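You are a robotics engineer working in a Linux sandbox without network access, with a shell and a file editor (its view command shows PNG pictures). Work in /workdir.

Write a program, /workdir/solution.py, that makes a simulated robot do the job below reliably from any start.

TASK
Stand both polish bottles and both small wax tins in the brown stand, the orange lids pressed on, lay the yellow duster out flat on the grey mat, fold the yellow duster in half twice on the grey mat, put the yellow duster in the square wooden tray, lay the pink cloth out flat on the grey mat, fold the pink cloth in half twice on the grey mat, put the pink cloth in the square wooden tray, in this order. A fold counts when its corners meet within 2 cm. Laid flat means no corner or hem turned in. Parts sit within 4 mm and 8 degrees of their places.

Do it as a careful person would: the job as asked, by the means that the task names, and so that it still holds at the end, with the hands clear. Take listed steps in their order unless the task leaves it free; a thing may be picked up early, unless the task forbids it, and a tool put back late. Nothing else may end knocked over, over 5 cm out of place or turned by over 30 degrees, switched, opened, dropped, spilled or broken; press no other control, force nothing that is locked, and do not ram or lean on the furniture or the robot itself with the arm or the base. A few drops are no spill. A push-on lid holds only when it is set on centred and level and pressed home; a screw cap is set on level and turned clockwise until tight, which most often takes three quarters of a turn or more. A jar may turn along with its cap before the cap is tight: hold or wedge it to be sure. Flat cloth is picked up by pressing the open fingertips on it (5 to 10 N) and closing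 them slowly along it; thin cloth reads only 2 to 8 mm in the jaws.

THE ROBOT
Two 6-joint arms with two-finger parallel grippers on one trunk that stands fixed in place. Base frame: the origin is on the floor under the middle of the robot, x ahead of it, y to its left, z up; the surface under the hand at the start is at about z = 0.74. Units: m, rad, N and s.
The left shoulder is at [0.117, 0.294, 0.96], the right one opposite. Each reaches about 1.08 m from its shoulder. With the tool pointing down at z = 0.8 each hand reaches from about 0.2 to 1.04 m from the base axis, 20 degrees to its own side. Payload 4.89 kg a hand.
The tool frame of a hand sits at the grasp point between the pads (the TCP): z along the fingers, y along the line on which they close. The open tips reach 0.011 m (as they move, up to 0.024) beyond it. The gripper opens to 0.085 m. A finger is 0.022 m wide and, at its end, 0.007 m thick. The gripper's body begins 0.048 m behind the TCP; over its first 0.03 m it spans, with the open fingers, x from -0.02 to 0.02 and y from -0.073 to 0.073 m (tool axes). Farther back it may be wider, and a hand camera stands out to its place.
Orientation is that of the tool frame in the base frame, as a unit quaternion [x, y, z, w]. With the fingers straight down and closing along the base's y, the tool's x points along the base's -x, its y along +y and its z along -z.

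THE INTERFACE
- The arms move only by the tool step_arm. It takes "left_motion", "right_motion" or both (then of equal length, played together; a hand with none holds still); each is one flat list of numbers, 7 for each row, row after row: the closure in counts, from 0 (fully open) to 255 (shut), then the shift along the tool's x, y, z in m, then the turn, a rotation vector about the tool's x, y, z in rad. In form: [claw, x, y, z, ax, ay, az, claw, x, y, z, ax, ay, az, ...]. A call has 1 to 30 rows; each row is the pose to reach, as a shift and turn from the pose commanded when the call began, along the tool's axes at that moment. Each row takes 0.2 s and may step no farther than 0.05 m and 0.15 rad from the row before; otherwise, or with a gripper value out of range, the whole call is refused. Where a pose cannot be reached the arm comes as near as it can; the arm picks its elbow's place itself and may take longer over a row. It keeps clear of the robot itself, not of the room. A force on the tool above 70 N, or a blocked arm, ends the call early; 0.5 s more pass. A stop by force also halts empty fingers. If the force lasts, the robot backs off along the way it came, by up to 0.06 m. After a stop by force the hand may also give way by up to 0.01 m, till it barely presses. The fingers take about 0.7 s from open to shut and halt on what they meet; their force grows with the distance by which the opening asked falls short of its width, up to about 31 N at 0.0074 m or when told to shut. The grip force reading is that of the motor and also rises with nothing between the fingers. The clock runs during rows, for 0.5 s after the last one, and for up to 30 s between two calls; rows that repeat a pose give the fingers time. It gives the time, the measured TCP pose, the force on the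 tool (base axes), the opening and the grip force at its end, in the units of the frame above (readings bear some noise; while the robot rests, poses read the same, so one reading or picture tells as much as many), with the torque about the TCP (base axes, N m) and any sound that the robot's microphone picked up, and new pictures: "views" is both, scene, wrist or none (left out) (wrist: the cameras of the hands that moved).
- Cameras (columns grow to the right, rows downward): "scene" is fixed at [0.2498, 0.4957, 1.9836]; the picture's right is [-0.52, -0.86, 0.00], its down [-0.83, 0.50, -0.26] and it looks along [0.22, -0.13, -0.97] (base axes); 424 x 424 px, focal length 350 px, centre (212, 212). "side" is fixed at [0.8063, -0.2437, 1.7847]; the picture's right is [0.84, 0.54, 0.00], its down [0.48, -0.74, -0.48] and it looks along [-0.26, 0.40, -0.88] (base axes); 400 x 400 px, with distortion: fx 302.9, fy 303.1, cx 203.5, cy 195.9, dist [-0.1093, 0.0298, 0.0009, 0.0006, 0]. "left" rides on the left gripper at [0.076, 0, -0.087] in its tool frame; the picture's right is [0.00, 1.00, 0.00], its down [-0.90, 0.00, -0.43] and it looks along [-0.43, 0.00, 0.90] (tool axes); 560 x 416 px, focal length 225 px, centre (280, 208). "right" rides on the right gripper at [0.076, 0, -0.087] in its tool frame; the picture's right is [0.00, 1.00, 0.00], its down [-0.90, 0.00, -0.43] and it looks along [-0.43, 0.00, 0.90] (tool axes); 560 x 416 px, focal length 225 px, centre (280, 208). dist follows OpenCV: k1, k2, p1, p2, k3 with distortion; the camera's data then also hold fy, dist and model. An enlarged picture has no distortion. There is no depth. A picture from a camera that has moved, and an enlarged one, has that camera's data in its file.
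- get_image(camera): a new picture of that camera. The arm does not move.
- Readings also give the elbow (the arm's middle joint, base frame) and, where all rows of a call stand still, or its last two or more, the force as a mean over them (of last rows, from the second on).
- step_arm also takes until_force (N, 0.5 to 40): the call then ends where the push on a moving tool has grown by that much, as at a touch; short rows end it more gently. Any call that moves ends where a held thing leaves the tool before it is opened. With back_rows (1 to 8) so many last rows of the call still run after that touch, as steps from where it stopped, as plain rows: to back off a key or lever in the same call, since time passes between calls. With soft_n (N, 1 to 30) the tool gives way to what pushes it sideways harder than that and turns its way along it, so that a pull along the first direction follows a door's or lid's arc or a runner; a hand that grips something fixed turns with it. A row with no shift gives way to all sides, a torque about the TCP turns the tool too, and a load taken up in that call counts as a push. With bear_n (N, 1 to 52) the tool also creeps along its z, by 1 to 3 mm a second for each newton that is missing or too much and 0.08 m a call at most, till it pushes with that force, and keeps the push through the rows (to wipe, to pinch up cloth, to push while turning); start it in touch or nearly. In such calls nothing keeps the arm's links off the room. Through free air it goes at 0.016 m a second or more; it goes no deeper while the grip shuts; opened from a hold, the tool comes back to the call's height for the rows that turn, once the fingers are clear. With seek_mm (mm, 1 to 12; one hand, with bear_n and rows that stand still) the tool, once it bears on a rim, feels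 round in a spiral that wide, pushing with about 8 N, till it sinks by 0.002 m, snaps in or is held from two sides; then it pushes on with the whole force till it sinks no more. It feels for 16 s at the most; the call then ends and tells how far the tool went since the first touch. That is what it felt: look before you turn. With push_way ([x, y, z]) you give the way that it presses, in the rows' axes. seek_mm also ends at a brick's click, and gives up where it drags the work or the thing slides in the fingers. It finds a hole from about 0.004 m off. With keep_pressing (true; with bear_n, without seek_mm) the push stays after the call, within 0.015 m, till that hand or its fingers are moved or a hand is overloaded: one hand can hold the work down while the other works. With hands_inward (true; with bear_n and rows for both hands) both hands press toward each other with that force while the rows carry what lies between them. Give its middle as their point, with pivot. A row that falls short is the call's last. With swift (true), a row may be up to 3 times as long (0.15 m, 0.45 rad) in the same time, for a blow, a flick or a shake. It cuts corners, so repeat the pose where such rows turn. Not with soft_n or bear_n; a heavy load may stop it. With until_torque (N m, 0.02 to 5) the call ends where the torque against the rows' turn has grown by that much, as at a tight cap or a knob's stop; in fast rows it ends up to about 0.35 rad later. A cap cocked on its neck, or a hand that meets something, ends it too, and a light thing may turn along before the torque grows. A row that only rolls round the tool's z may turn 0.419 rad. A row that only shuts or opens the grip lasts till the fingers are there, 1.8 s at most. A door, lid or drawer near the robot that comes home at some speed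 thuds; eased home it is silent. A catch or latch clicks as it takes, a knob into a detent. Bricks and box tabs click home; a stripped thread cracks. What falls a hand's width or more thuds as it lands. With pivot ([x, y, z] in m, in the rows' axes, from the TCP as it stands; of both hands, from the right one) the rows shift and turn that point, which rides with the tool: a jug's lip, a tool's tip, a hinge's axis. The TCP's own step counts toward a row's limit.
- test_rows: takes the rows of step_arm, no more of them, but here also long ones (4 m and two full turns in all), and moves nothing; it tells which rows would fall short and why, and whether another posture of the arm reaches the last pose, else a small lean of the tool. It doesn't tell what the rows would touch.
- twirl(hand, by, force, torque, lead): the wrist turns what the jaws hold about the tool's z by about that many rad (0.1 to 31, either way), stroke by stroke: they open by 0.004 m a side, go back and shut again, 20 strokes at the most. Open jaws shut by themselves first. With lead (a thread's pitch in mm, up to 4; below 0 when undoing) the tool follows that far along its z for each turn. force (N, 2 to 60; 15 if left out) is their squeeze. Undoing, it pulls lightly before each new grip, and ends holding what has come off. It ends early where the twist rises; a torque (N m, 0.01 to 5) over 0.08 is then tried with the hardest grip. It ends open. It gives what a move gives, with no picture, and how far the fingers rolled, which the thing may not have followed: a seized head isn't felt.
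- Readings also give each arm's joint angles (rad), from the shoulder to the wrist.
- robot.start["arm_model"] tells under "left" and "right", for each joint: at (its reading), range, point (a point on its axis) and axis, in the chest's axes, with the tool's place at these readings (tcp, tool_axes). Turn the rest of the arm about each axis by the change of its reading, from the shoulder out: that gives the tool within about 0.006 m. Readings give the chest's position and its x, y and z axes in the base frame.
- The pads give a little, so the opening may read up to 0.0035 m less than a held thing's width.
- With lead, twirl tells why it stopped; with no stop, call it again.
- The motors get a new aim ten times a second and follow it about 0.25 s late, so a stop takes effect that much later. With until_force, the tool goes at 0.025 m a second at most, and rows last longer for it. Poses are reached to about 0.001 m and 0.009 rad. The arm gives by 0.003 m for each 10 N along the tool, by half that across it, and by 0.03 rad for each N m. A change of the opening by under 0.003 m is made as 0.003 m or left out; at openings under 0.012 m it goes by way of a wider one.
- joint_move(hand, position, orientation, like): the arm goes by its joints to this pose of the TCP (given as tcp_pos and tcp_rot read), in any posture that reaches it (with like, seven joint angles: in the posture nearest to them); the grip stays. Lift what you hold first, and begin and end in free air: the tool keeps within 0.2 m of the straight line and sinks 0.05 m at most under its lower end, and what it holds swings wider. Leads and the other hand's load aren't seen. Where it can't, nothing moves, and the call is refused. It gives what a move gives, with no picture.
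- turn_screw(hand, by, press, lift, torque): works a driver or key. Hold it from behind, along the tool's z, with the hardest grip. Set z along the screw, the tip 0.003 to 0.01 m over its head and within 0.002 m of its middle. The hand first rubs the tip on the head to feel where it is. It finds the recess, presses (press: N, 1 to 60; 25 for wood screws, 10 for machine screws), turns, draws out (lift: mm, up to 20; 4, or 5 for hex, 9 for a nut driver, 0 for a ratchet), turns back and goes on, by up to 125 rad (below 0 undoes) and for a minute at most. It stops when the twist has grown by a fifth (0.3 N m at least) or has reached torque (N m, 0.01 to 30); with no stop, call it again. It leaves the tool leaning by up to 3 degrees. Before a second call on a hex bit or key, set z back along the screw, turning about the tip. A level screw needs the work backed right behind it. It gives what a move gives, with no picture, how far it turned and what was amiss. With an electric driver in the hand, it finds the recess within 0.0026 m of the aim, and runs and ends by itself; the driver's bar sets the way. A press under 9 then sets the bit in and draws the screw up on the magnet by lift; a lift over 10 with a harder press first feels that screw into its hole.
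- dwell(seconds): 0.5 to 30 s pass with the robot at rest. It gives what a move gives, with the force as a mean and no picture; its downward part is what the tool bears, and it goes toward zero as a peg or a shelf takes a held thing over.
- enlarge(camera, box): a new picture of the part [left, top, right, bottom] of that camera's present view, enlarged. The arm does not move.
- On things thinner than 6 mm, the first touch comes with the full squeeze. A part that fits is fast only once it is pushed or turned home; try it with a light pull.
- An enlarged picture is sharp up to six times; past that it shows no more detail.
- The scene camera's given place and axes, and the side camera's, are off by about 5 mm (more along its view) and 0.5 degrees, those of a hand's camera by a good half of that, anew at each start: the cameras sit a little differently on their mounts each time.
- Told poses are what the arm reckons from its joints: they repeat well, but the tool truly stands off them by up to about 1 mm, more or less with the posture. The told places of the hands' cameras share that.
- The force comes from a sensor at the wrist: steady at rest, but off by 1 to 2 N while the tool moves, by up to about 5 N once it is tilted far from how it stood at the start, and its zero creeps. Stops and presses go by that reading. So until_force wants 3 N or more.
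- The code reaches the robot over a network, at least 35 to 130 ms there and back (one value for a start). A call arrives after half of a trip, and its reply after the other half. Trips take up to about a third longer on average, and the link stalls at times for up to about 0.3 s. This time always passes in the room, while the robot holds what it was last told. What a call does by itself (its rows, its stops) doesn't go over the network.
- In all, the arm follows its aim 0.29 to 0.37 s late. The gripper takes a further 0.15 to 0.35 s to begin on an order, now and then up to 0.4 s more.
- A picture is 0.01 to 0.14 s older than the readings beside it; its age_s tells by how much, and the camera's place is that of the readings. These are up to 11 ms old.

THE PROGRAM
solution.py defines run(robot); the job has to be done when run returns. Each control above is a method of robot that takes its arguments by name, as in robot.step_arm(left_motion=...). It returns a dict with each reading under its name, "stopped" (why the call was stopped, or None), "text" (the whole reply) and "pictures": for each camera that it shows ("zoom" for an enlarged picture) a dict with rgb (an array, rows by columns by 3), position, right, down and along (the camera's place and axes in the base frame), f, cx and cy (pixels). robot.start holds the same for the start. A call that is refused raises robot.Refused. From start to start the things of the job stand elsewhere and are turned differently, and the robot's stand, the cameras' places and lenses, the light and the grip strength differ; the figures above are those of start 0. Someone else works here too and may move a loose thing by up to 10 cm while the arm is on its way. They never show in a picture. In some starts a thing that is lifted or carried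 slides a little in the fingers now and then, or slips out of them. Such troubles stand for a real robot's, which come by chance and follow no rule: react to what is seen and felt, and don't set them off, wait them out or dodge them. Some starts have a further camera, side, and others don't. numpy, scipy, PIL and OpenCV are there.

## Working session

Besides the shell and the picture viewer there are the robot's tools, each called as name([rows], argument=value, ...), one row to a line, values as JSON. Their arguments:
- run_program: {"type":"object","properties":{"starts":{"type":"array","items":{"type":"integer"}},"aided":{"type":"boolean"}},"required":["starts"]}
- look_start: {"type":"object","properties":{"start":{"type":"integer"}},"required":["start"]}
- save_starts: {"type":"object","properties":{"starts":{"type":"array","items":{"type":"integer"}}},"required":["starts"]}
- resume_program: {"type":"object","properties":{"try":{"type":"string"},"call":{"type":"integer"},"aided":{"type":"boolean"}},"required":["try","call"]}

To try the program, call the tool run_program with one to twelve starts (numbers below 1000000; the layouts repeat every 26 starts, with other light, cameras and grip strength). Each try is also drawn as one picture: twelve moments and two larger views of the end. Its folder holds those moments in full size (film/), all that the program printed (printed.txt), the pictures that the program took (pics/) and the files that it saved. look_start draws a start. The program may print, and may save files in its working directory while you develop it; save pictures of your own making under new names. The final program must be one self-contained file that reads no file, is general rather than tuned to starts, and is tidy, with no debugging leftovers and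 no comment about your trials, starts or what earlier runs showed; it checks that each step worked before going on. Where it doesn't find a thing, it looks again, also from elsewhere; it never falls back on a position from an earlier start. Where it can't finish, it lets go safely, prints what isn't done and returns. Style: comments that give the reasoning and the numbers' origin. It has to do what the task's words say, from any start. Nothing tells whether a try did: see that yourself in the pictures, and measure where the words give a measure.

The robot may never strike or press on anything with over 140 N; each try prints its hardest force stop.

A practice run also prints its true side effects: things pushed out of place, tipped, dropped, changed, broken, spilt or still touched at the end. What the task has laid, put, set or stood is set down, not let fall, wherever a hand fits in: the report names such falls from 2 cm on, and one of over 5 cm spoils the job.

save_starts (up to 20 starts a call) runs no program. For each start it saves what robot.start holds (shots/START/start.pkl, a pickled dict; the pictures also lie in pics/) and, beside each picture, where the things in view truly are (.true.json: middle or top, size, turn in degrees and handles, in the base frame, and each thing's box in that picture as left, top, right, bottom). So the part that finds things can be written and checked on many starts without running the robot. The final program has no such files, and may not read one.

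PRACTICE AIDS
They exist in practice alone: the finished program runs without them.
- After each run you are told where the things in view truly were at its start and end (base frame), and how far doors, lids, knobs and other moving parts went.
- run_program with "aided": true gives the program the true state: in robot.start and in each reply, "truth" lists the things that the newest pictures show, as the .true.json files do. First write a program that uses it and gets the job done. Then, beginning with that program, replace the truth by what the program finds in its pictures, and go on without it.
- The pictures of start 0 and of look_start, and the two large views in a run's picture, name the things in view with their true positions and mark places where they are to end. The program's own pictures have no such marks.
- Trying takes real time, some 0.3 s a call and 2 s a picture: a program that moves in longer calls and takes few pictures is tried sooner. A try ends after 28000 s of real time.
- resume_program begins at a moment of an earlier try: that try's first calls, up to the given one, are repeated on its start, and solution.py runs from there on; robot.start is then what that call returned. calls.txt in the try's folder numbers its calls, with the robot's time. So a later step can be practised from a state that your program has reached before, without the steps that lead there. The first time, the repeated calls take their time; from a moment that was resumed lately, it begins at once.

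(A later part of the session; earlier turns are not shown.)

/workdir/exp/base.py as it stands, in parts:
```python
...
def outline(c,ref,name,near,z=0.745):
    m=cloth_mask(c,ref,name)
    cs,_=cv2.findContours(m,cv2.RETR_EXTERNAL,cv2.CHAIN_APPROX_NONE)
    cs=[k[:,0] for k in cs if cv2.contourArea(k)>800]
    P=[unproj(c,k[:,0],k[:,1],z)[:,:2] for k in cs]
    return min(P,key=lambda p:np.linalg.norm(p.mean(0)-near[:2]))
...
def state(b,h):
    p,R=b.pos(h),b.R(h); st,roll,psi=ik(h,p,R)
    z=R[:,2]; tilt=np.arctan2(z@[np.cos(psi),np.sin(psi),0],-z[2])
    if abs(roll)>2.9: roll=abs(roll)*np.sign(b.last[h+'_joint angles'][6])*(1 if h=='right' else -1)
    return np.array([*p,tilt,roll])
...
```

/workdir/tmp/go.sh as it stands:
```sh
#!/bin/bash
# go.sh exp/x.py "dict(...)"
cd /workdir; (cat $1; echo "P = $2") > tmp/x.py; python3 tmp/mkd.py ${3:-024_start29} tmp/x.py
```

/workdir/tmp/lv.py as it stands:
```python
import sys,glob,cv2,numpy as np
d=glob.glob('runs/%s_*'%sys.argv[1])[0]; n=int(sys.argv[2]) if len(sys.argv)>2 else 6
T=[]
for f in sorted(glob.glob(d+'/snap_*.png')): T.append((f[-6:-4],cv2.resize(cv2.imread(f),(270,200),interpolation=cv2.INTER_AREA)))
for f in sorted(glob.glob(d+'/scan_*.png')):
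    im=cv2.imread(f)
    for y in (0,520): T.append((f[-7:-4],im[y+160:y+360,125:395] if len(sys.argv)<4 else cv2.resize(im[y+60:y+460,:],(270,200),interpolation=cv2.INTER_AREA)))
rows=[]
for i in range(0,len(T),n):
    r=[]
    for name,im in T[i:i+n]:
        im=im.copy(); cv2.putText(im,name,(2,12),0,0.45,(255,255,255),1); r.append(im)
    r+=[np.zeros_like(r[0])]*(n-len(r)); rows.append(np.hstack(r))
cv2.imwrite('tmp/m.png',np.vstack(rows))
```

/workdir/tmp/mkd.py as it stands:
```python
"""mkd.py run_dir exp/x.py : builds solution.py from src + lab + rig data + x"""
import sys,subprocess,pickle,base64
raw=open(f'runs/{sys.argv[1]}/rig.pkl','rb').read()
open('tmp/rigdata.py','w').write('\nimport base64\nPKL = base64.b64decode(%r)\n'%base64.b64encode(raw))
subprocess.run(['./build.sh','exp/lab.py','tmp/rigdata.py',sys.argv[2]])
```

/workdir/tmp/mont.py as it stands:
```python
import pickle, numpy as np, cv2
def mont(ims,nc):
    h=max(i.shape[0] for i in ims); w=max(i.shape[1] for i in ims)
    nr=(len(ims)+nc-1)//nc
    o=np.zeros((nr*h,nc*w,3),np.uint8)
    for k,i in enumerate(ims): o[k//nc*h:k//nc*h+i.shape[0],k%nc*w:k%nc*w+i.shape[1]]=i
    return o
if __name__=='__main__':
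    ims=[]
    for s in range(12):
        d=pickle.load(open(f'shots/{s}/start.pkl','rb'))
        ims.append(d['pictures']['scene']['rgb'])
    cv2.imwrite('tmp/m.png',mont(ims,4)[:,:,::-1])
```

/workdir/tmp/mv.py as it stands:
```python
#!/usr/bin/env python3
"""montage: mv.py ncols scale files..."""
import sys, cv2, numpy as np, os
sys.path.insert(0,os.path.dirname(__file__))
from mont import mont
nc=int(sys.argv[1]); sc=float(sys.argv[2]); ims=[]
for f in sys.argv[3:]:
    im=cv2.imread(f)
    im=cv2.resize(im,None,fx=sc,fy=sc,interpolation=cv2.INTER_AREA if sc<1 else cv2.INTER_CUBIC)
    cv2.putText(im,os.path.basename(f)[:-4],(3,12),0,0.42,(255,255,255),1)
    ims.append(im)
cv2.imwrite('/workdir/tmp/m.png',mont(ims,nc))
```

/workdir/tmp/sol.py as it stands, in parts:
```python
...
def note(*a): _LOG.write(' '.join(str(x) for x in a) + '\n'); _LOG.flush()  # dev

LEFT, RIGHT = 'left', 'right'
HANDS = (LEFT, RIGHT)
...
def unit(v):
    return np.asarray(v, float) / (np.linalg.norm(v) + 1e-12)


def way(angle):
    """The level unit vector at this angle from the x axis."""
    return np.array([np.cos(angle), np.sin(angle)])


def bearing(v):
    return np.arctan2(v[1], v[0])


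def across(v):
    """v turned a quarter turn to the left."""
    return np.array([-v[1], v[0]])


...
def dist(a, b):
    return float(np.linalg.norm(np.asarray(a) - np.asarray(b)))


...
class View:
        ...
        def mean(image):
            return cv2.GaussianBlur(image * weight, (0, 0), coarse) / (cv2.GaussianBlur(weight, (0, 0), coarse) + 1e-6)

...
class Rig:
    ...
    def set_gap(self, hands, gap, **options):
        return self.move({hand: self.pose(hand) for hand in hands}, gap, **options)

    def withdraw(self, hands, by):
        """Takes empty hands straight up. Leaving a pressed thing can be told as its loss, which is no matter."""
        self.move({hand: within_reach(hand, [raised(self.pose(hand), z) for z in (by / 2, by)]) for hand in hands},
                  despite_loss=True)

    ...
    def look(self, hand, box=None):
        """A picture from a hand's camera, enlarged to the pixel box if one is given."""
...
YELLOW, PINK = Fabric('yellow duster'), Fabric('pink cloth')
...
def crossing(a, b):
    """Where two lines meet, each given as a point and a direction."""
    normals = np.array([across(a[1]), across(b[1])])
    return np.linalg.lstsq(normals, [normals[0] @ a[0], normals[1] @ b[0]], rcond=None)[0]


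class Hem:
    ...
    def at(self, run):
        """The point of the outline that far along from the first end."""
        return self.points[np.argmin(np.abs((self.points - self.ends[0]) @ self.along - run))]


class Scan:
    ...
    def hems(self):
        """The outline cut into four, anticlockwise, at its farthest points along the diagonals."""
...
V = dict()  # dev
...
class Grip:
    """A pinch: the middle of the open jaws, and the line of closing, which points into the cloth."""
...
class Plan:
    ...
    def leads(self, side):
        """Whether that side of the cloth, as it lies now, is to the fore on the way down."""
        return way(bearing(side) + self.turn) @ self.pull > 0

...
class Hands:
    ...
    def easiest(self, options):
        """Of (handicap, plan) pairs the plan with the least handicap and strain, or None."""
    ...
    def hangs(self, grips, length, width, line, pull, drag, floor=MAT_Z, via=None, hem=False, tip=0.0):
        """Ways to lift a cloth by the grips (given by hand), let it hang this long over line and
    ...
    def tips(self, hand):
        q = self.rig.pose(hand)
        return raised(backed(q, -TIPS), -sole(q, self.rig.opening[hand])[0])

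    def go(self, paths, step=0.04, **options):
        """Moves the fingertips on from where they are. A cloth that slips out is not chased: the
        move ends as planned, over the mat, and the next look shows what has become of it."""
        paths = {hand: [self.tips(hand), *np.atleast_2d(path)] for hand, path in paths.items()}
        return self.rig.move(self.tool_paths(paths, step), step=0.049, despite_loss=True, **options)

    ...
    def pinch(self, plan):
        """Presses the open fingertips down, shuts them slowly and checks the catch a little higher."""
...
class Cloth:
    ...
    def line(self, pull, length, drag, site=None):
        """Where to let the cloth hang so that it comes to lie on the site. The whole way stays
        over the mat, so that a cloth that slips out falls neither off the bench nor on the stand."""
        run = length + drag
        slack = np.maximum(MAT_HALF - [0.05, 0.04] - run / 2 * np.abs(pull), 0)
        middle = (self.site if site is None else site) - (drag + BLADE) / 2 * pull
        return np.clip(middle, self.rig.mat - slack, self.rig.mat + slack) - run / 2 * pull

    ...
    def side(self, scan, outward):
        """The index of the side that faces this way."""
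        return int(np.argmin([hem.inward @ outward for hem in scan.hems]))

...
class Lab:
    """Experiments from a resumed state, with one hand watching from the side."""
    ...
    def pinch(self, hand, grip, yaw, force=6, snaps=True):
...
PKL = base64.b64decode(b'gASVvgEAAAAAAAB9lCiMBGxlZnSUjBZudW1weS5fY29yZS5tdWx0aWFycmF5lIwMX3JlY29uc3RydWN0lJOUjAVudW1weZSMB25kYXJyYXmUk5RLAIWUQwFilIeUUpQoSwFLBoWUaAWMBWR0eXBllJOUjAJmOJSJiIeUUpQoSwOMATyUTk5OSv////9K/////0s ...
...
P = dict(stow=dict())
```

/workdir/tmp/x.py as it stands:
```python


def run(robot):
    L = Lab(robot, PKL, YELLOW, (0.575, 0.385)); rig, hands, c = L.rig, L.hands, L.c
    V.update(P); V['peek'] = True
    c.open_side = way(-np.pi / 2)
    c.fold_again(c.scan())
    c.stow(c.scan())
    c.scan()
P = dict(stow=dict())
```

```bash
cd /workdir; cut -c1-260 runs/049_*/log.txt; ls runs/049_*/pics | tail -30; python3 tmp/lv.py 049 6 x
```

```text
scan y 1 468.1 13 area 0.0460 open 0.51 e1 11 e2 300 [1.0, 0.0, 0.34, 0.32, 0.59] [[0.724, 0.304, 0.745], [0.43, 0.314, 0.745], [0.424, 0.321, 0.745], [0.72, 0.314, 0.743]]
  plans 24 0.72
FOLD2 tip 1.1 0.243 span 0.106 [-1.  0.] 0.05 [array([-0.01, -0.35]), array([0.01, 0.35])]
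    @ pressed [[-149, 66, 5], [144, 63, 5], [150, 56, 5], [-145, 58, 3]]
  bear 478.6 [(0.741, 6.28), (0.7399, 6.66)]
    @ shut [[-135, 65, 3], [127, 57, 3], [134, 51, 5], [-132, 55, 1]]
  shut 486.3 [(0.7429, 10.94, 0.0036), (0.7418, 10.28, 0.0088)]
  lifted 488.5 [(0.0036, 35.5), (0.0044, 27.2)]
    @ lifted [[-131, 65, -17], [124, 52, -17], [132, 46, -16], [-128, 55, -19]]
    @ up [[1, 62, -131], [18, 56, -123], [20, 54, -131], [7, 52, -134]]
  laid 498.9 [0.0032, 0.004]
    @ laid [[-131, 63, -10], [-122, 58, -13], [-134, 54, -15], [-139, 46, -11]]
    @ opened [[-132, 63, -1], [-122, 59, -5], [-134, 54, -7], [-139, 46, -3]]
scan y 2 518.6 181 area 0.0236 open 0.27 e1 11 e2 21 [0.34, 0.0, 0.0, 0.02] [[0.625, 0.205, 0.749], [0.616, 0.21, 0.745], [0.628, 0.214, 0.743], [0.633, 0.222, 0.747]]
box (0.9290297031402588, array([ 0.83 , -0.024]), array([0., 1.]))
  plans 6 0.33
STOW {} tip 1.0 [0. 1.] -1.57 0.138 [0. 0.] [[0.2, -0.96], [0.28, -0.38]]
    @ pressed [[-130, 80, 7], [-121, 75, 3], [-133, 71, 1], [-138, 63, 5]]
  bear 531.9 [(0.7415, 6.91)]
    @ shut [[-118, 82, 6], [-113, 76, 1], [-126, 73, -1], [-131, 65, 3]]
  shut 535.8 [(0.7442, 10.78, 0.0105)]
  lifted 537.4 [(0.004, 11.8)]
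    @ lifted [[-114, 81, -15], [-111, 75, -19], [-124, 71, -21], [-128, 62, -17]]
box (0.5900334715843201, array([ 0.83 , -0.026]), array([0., 1.]))
    @ up [[-4, 61, -118], [-12, 39, -142], [-12, 39, -150], [-17, 24, -151]]
  laid 550.1 [0.0036]
    @ laid [[-126, 61, -15], [-136, 30, -14], [-148, 26, -15], [-147, 12, -8]]
    @ opened [[-129, 65, -7], [-137, 31, -7], [-148, 27, -7], [-147, 13, -3]]
scan y 3 563.6 300 area 0.0217 open 0.25 e1 34 e2 55 [0.01, 0.0, 0.0, 0.0, 0.28] [[0.758, -0.069, 0.748], [0.791, -0.079, 0.748], [0.795, -0.09, 0.748], [0.809, -0.09, 0.752]]
350_zoom.json
350_zoom.png
352_right.json
352_right.png
353_zoom.json
353_zoom.png
358_zoom.json
358_zoom.png
360_zoom.json
360_zoom.png
362_zoom.json
362_zoom.png
365_right.json
365_right.png
366_zoom.json
366_zoom.png
369_zoom.json
369_zoom.png
371_zoom.json
371_zoom.png
374_right.json
374_right.png
376_zoom.json
376_zoom.png
378_zoom.json
378_zoom.png
380_zoom.json
380_zoom.png
382_zoom.json
382_zoom.png
```

```bash
cd /workdir && P=runs/049_start113/pics; python3 tmp/mv.py 4 0.65 $P/358_zoom.png $P/360_zoom.png $P/362_zoom.png $P/365_right.png $P/366_zoom.png $P/369_zoom.png $P/371_zoom.png $P/376_zoom.png; cp tmp/m.png tmp/m1.png; python3 tmp/lv.py 049 6 x
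```

```text
(no output)
```

View /workdir/tmp/m1.png

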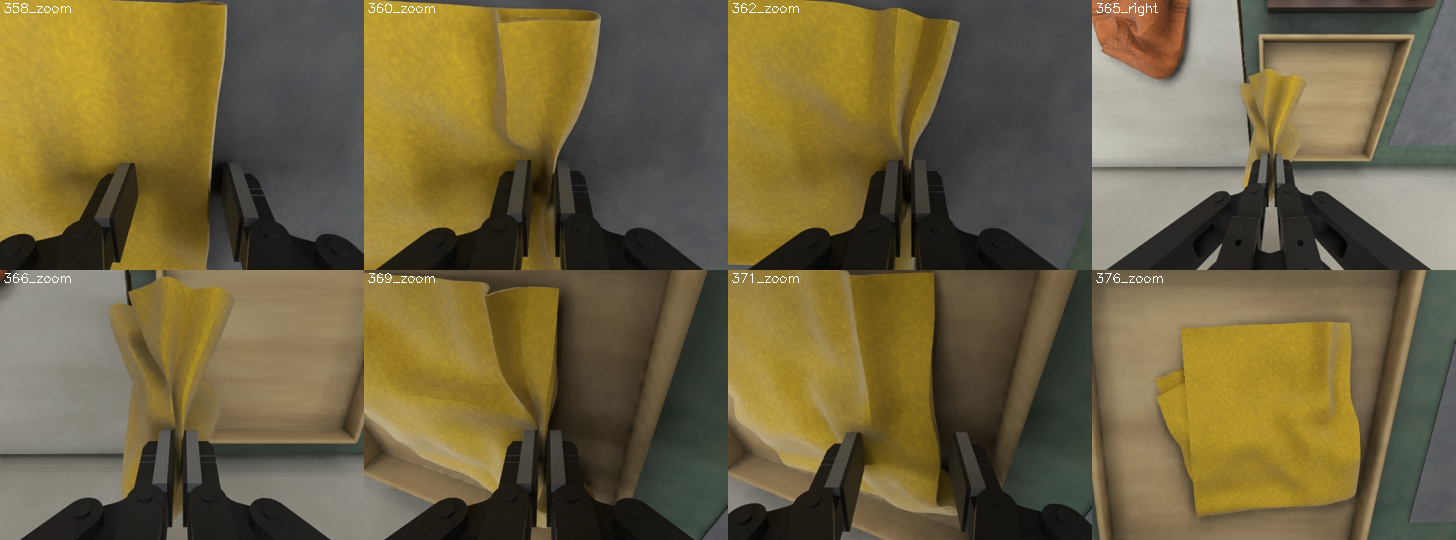

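View /workdir/tmp/m.png

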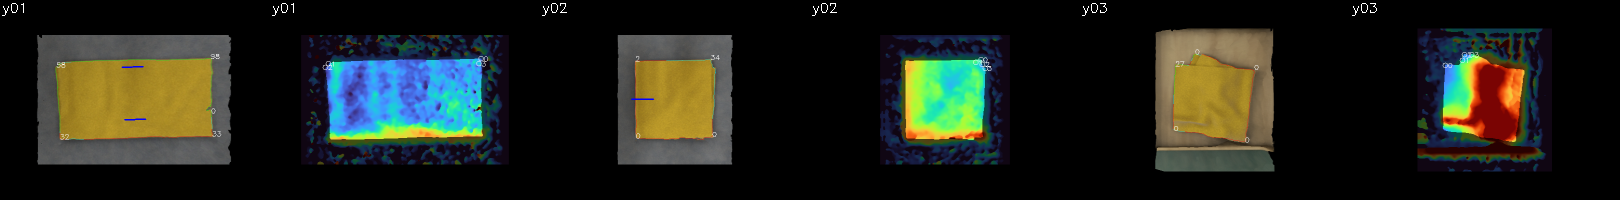

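```bash
cd /workdir && grep -E ' 51[5-9]\.' runs/049_start113/calls.txt; cat > exp/f3.py <<'EOF'


def run(robot):
    L = Lab(robot, PKL, YELLOW, (0.552, 0.285)); rig, hands, c = L.rig, L.hands, L.c
    V.update(P)
    def truth(h=LEFT):
        im = rig.look(h, [110, 60, 450, 312]).rgb[:, :, ::-1]
        cv2.imwrite('snap_%02d.png' % L.n, im); L.n += 1
        return np.array(next(t for t in rig.truth if t['name'] == c.fabric.name)['own_corners'])
    def tell(tag, plan):
        H = list(plan.starts); t = truth(H[-1])
        mid = np.mean([hands.tips(h)[:3] for h in H], axis=0)
        d = t[:, None] - t
        note('@', tag, rig.state['time'], [rig.gap(h) for h in H], ((t - mid) @ np.array([[*plan.pull, 0], [*across(plan.pull), 0], [0, 0, 1]]).T * 1000).round().astype(int).tolist(), round(np.linalg.norm(d[..., :2], axis=2).max() * 1000), round(np.linalg.norm(d, axis=2).max() * 1000))
    def finish(plan, S):
        H = list(plan.starts)
        hands.go(plan.up, 0.035); tell('up', plan)
        hands.go({h: plan.down[h][:3] for h in H}, 0.015)
        hands.go({h: plan.down[h][3:] for h in H}, 0.03); tell('laid', plan)
        rig.set_gap(H, 0.04, despite_loss=True); tell('open', plan); rig.withdraw(H, 0.07)
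        c.place = np.mean([p[-1][:2] for p in plan.down.values()], axis=0) - 0.08 * plan.pull
        return c.scan()
    scan = c.scan(); ridge, closed = way(np.pi), way(np.pi / 2); note(P)
    for S in P['then']:
        R, C, F, O = (scan.hems[c.side(scan, d)] for d in (ridge, closed, -ridge, -closed))
        ridge, closed = -R.inward, -C.inward
        tip = crossing(F.line, O.line)
        if S['kind'] == 'corner':
            inward = unit(F.inward + O.inward)
            edge = scan.outline[np.argmin(scan.outline @ inward)]
            edge = tip + ((edge - tip) @ inward) * inward
        else:
            hem = dict(ridge=R, closed=C, free=F, open=O)[S['kind']]
            run = S.get('run', hem.length / 2)
            edge, inward = hem.at(run if dist(hem.ends[0], tip) < dist(hem.ends[1], tip) else hem.length - run), hem.inward
        depth, gap = S.get('depth', 0.034), S.get('gap', 0.042)
        grip = Grip(edge + (depth - gap / 2) * inward, inward, gap, S.get('force', 6))
        length = ((scan.outline - edge) @ inward).max() - 0.015; drag = S.get('drag', 0.05)
        V['end'] = S.get('end', 0.5)
        plan = hands.easiest((o[0] + abs(o[1].turn), o[1]) for h in HANDS for pull in [-inward, *way(np.arange(8) * np.pi / 4).T] for o in hands.hangs({h: grip}, length, 0, c.line(pull, length, drag), pull, drag, tip=S.get('tip', 0)) if not o[1].leads(grip.inward))
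        note('REHANG', S, list(plan.starts), plan.pull.round(2), round(plan.turn, 2), round(length, 3))
        hands.pinch(plan); tell('lifted', plan)
        scan = finish(plan, S)
        ridge, closed = way(bearing(ridge) + plan.turn), way(bearing(closed) + plan.turn)
EOF
tmp/go.sh exp/f3.py "dict(then=[dict(kind='corner', depth=0.05, gap=0.058)])" 037_start113
```

```text
300 515.0 s step_arm
301 515.0 s enlarge
302 516.8 s step_arm
303 516.8 s enlarge
304 518.6 s step_arm
305 518.6 s enlarge
```

```bash
cd /workdir && tmp/go.sh exp/f3.py "dict(then=[dict(kind='corner', depth=0.04, gap=0.048)])" 037_start113
```

```text
(no output)
```

resume_program(try="049_start113", call=305, aided=true)

```text
start 113: the program ran to its end; ended at 565 s after 36 calls; force stops 0; side effects: none; picture: runs/050_start113/film.png
truly, at the start (base frame, m): small wax tin middle [0.36, 0.072, 0.758], turned 33.0 degrees; polish bottle middle [0.481, 0.022, 0.783], turned -169.0 degrees; small wax tin middle [0.563, 0.095, 0.758], turned -160.0 degrees; polish bottle middle [0.541, -0.034, 0.783], turned -99.0 degrees; orange tin lid middle [0.469, 0.096, 0.747], turned 127.0 degrees; orange tin lid middle [0.432, -0.102, 0.747], turned 65.0 degrees; yellow duster middle [0.475, 0.861, 0.761], its own corners [[0.472, 0.739, 0.743], [0.523, 0.826, 0.741], [0.427, 0.95, 0.755], [0.488, 0.778, 0.763]], 19% lying open; grey mat top [0.655, 0.405, 0.742], turned -90.0 degrees; cloth tray top [0.831, -0.023, 0.747], turned -90.0 degrees; pink cloth middle [0.726, 0.82, 0.763], its own corners [[0.723, 0.935, 0.751], [0.726, 0.842, 0.741], [0.691, 0.797, 0.767], [0.702, 0.894, 0.742]], 24% lying open; brown polish stand middle [0.64, -0.006, 0.755], turned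 -90.0 degrees; square wooden tray middle [0.831, -0.023, 0.757], turned -90.0 degrees
truly, at the end (base frame, m): small wax tin middle [0.641, 0.086, 0.772], turned 33.0 degrees; polish bottle middle [0.641, -0.048, 0.797], turned -170.0 degrees; small wax tin middle [0.641, 0.016, 0.772], turned -82.0 degrees; polish bottle middle [0.64, -0.106, 0.797], turned -103.0 degrees; orange tin lid middle [0.642, 0.016, 0.787], turned 125.0 degrees; orange tin lid middle [0.641, 0.086, 0.786], turned 68.0 degrees; yellow duster middle [0.558, 0.38, 0.747], its own corners [[0.652, 0.255, 0.755], [0.422, 0.362, 0.743], [0.439, 0.35, 0.743], [0.666, 0.27, 0.746]], 44% lying open; grey mat top [0.655, 0.405, 0.742], turned -90.0 degrees; cloth tray top [0.831, -0.023, 0.747], turned -90.0 degrees; pink cloth middle [0.726, 0.82, 0.763], its own corners [[0.723, 0.935, 0.751], [0.726, 0.842, 0.741], [0.691, 0.797, 0.767], [0.702, 0.894, 0.742]], 24% lying open; brown polish stand middle [0.64, -0.006, 0.755], turned -90.0 degrees; square wooden tray middle [0.831, -0.023, 0.757], turned -90.0 degrees; orange t-shirt middle [0.605, -0.344, 0.752], its own corners (two of the hem, then the upper outer ends) [[0.411, -0.341, 0.745], [0.407, -0.354, 0.765], [0.559, -0.426, 0.759], [0.554, -0.264, 0.759]], the middle of its top edge [0.715, -0.358, 0.759], 37% lying open
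```

```bash
cd /workdir; cut -c1-260 runs/050_*/log.txt; python3 tmp/lv.py 050 4
```

```text
scan y 1 528.5 157 area 0.0235 open 0.27 e1 11 e2 21 [0.28, 0.0, 0.0, 0.05] [[0.625, 0.205, 0.749], [0.616, 0.21, 0.745], [0.628, 0.214, 0.743], [0.633, 0.222, 0.747]]
{'then': [{'kind': 'corner', 'depth': 0.04, 'gap': 0.048}]}
  plans 26 0.07
REHANG {'kind': 'corner', 'depth': 0.04, 'gap': 0.048} ['left'] [ 0.71 -0.71] -0.02 0.194
  bear 537.0 [(0.7433, 4.29)]
  shut 540.9 [(0.7461, 6.84, 0.0027)]
  lifted 542.4 [(0.0023, 22.1)]
@ lifted 542.4 [0.0023] [[-1, -9, 24], [22, -7, -21], [25, 3, -21], [0, 10, 5]] 28 53
@ up 546.6 [0.0023] [[0, -11, 24], [47, -100, -247], [50, -96, -247], [1, 10, 5]] 119 289
@ laid 551.9 [0.0023] [[-1, -9, 24], [-206, -103, -15], [-186, -99, -15], [0, 10, 5]] 235 236
@ open 553.5 [0.0403] [[19, -15, 13], [-207, -102, -15], [-186, -99, -15], [18, 10, 4]] 251 252
scan y 2 565.2 262 area 0.0392 open 0.44 e1 22 e2 261 [0.42, 0.0, 0.0, 0.0] [[0.652, 0.255, 0.755], [0.422, 0.362, 0.743], [0.439, 0.35, 0.743], [0.666, 0.27, 0.746]]
```

View /workdir/tmp/m.png

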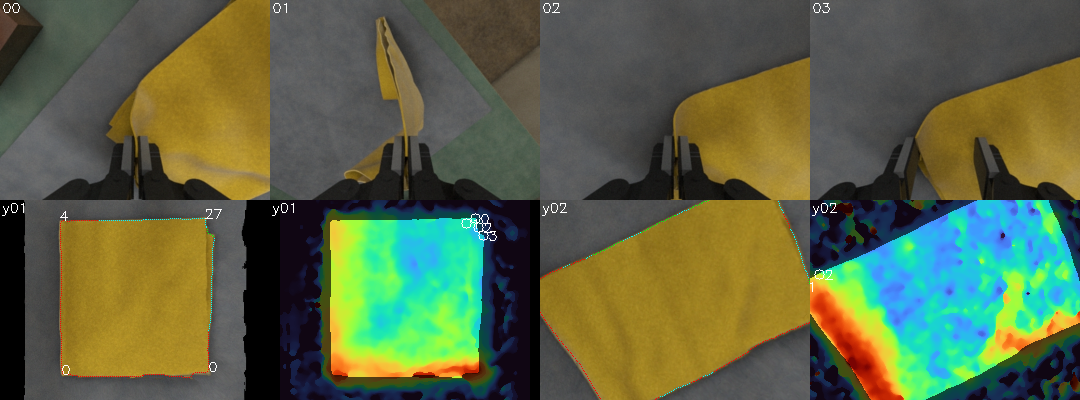

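```bash
cd /workdir && sed -i "s/inward, gap, S.get('force', 6))/inward, gap, S.get('force', 6), S.get('tilt', 0))/" exp/f3.py && sed -i "s/        hands.pinch(plan); tell('lifted', plan)/        V['peek'] = S.get('peek'); hands.pinch(plan); tell('lifted', plan)/" exp/f3.py && tmp/go.sh exp/f3.py "dict(then=[dict(kind='ridge', depth=0.026, gap=0.033, tilt=-0.08)])" 037_start113
```

```text
(no output)
```

resume_program(try="049_start113", call=305, aided=true)

```text
start 113: the program ran to its end; ended at 567 s after 36 calls; force stops 0; side effects: none; picture: runs/051_start113/film.png
truly, at the start (base frame, m): small wax tin middle [0.36, 0.072, 0.758], turned 33.0 degrees; polish bottle middle [0.481, 0.022, 0.783], turned -169.0 degrees; small wax tin middle [0.563, 0.095, 0.758], turned -160.0 degrees; polish bottle middle [0.541, -0.034, 0.783], turned -99.0 degrees; orange tin lid middle [0.469, 0.096, 0.747], turned 127.0 degrees; orange tin lid middle [0.432, -0.102, 0.747], turned 65.0 degrees; yellow duster middle [0.475, 0.861, 0.761], its own corners [[0.472, 0.739, 0.743], [0.523, 0.826, 0.741], [0.427, 0.95, 0.755], [0.488, 0.778, 0.763]], 19% lying open; grey mat top [0.655, 0.405, 0.742], turned -90.0 degrees; cloth tray top [0.831, -0.023, 0.747], turned -90.0 degrees; pink cloth middle [0.726, 0.82, 0.763], its own corners [[0.723, 0.935, 0.751], [0.726, 0.842, 0.741], [0.691, 0.797, 0.767], [0.702, 0.894, 0.742]], 24% lying open; brown polish stand middle [0.64, -0.006, 0.755], turned -90.0 degrees; square wooden tray middle [0.831, -0.023, 0.757], turned -90.0 degrees
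truly, at the end (base frame, m): small wax tin middle [0.641, 0.086, 0.772], turned 33.0 degrees; polish bottle middle [0.641, -0.048, 0.797], turned -170.0 degrees; small wax tin middle [0.641, 0.016, 0.772], turned -82.0 degrees; polish bottle middle [0.64, -0.106, 0.797], turned -103.0 degrees; orange tin lid middle [0.642, 0.016, 0.787], turned 125.0 degrees; orange tin lid middle [0.641, 0.086, 0.786], turned 68.0 degrees; yellow duster middle [0.568, 0.351, 0.747], its own corners [[0.638, 0.272, 0.748], [0.634, 0.278, 0.743], [0.641, 0.278, 0.743], [0.645, 0.291, 0.748]], 27% lying open; grey mat top [0.655, 0.405, 0.742], turned -90.0 degrees; cloth tray top [0.831, -0.023, 0.747], turned -90.0 degrees; pink cloth middle [0.726, 0.82, 0.763], its own corners [[0.723, 0.935, 0.751], [0.726, 0.842, 0.741], [0.691, 0.797, 0.767], [0.702, 0.894, 0.742]], 24% lying open; brown polish stand middle [0.64, -0.006, 0.755], turned -90.0 degrees; square wooden tray middle [0.831, -0.023, 0.757], turned -90.0 degrees; orange t-shirt middle [0.605, -0.344, 0.752], its own corners (two of the hem, then the upper outer ends) [[0.411, -0.341, 0.745], [0.407, -0.354, 0.765], [0.559, -0.426, 0.759], [0.554, -0.264, 0.759]], the middle of its top edge [0.715, -0.358, 0.759], 37% lying open
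```

```bash
cd /workdir && tmp/go.sh exp/f3.py "dict(then=[dict(kind='ridge', depth=0.018, gap=0.026, tilt=-0.08)])" 037_start113
```

```text
(no output)
```

resume_program(try="049_start113", call=305, aided=true)

```text
start 113: the program ran to its end; ended at 570 s after 36 calls; force stops 0; side effects: none; picture: runs/052_start113/film.png
truly, at the start (base frame, m): small wax tin middle [0.36, 0.072, 0.758], turned 33.0 degrees; polish bottle middle [0.481, 0.022, 0.783], turned -169.0 degrees; small wax tin middle [0.563, 0.095, 0.758], turned -160.0 degrees; polish bottle middle [0.541, -0.034, 0.783], turned -99.0 degrees; orange tin lid middle [0.469, 0.096, 0.747], turned 127.0 degrees; orange tin lid middle [0.432, -0.102, 0.747], turned 65.0 degrees; yellow duster middle [0.475, 0.861, 0.761], its own corners [[0.472, 0.739, 0.743], [0.523, 0.826, 0.741], [0.427, 0.95, 0.755], [0.488, 0.778, 0.763]], 19% lying open; grey mat top [0.655, 0.405, 0.742], turned -90.0 degrees; cloth tray top [0.831, -0.023, 0.747], turned -90.0 degrees; pink cloth middle [0.726, 0.82, 0.763], its own corners [[0.723, 0.935, 0.751], [0.726, 0.842, 0.741], [0.691, 0.797, 0.767], [0.702, 0.894, 0.742]], 24% lying open; brown polish stand middle [0.64, -0.006, 0.755], turned -90.0 degrees; square wooden tray middle [0.831, -0.023, 0.757], turned -90.0 degrees
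truly, at the end (base frame, m): small wax tin middle [0.641, 0.086, 0.772], turned 33.0 degrees; polish bottle middle [0.641, -0.048, 0.797], turned -170.0 degrees; small wax tin middle [0.641, 0.016, 0.772], turned -82.0 degrees; polish bottle middle [0.64, -0.106, 0.797], turned -103.0 degrees; orange tin lid middle [0.642, 0.016, 0.787], turned 125.0 degrees; orange tin lid middle [0.641, 0.086, 0.786], turned 68.0 degrees; yellow duster middle [0.609, 0.352, 0.754], its own corners [[0.653, 0.274, 0.749], [0.61, 0.27, 0.748], [0.713, 0.341, 0.743], [0.734, 0.367, 0.744]], 31% lying open; grey mat top [0.655, 0.405, 0.742], turned -90.0 degrees; cloth tray top [0.831, -0.023, 0.747], turned -90.0 degrees; pink cloth middle [0.726, 0.82, 0.763], its own corners [[0.723, 0.935, 0.751], [0.726, 0.842, 0.741], [0.691, 0.797, 0.767], [0.702, 0.894, 0.742]], 24% lying open; brown polish stand middle [0.64, -0.006, 0.755], turned -90.0 degrees; square wooden tray middle [0.831, -0.023, 0.757], turned -90.0 degrees; orange t-shirt middle [0.605, -0.344, 0.752], its own corners (two of the hem, then the upper outer ends) [[0.411, -0.341, 0.745], [0.407, -0.354, 0.765], [0.559, -0.426, 0.759], [0.554, -0.264, 0.759]], the middle of its top edge [0.715, -0.358, 0.759], 37% lying open
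```

```bash
cd /workdir; for n in 051 052; do cut -c1-200 runs/${n}_*/log.txt | tail -n +4; python3 tmp/lv.py $n 8; cp tmp/m.png tmp/m_$n.png; done; python3 tmp/mv.py 1 0.8 tmp/m_051.png tmp/m_052.png
```

```text
REHANG {'kind': 'ridge', 'depth': 0.026, 'gap': 0.033, 'tilt': -0.08} ['left'] [-1.  0.] 0.0 0.137
  bear 538.1 [(0.741, 4.55)]
  shut 541.6 [(0.7498, 8.78, 0.0057)]
  lifted 543.8 [(0.0032, 35.4)]
@ lifted 543.8 [0.0032] [[-113, 79, -23], [-107, 74, -26], [-119, 71, -28], [-122, 62, -24]] 19 19
@ up 547.8 [0.0032] [[-9, 69, -132], [11, 67, -134], [11, 69, -137], [3, 56, -141]] 20 21
@ laid 552.5 [0.0032] [[-118, 78, -10], [-115, 71, -15], [-122, 71, -15], [-126, 58, -10]] 22 22
@ open 554.1 [0.0403] [[-119, 77, -9], [-115, 71, -14], [-122, 71, -14], [-126, 58, -9]] 20 20
scan y 2 567.1 119 area 0.0232 open 0.27 e1 14 e2 20 [0.57, 0.0, 0.03, 0.05] [[0.638, 0.272, 0.748], [0.634, 0.278, 0.743], [0.641, 0.278, 0.743], [0.645, 0.291, 0.748]]
REHANG {'kind': 'ridge', 'depth': 0.018, 'gap': 0.026, 'tilt': -0.08} ['left'] [-1.  0.] 0.0 0.138
  bear 538.1 [(0.7422, 4.16)]
  shut 545.2 [(0.7439, 6.13, 0.0023)]
  lifted 546.8 [(0.0023, 11.3)]
@ lifted 546.8 [0.0023] [[-128, 82, -18], [-125, 76, -22], [-138, 72, -24], [-142, 64, -20]] 23 23
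@ up 550.8 [0.0023] [[-13, 52, -143], [34, 56, -135], [-18, 17, -196], [-39, -11, -196]] 99 116
@ laid 555.5 [0.0023] [[-133, 74, -7], [-90, 79, -9], [-194, 8, -15], [-215, -18, -14]] 158 158
@ open 557.1 [0.0403] [[-134, 75, -8], [-91, 79, -9], [-194, 8, -14], [-215, -18, -13]] 157 157
scan y 2 569.7 128 area 0.0269 open 0.31 e1 43 e2 157 [0.0, 0.75, 0.0, 0.0, 0.03] [[0.653, 0.274, 0.749], [0.61, 0.27, 0.748], [0.713, 0.341, 0.743], [0.734, 0.367, 0.744]]
```

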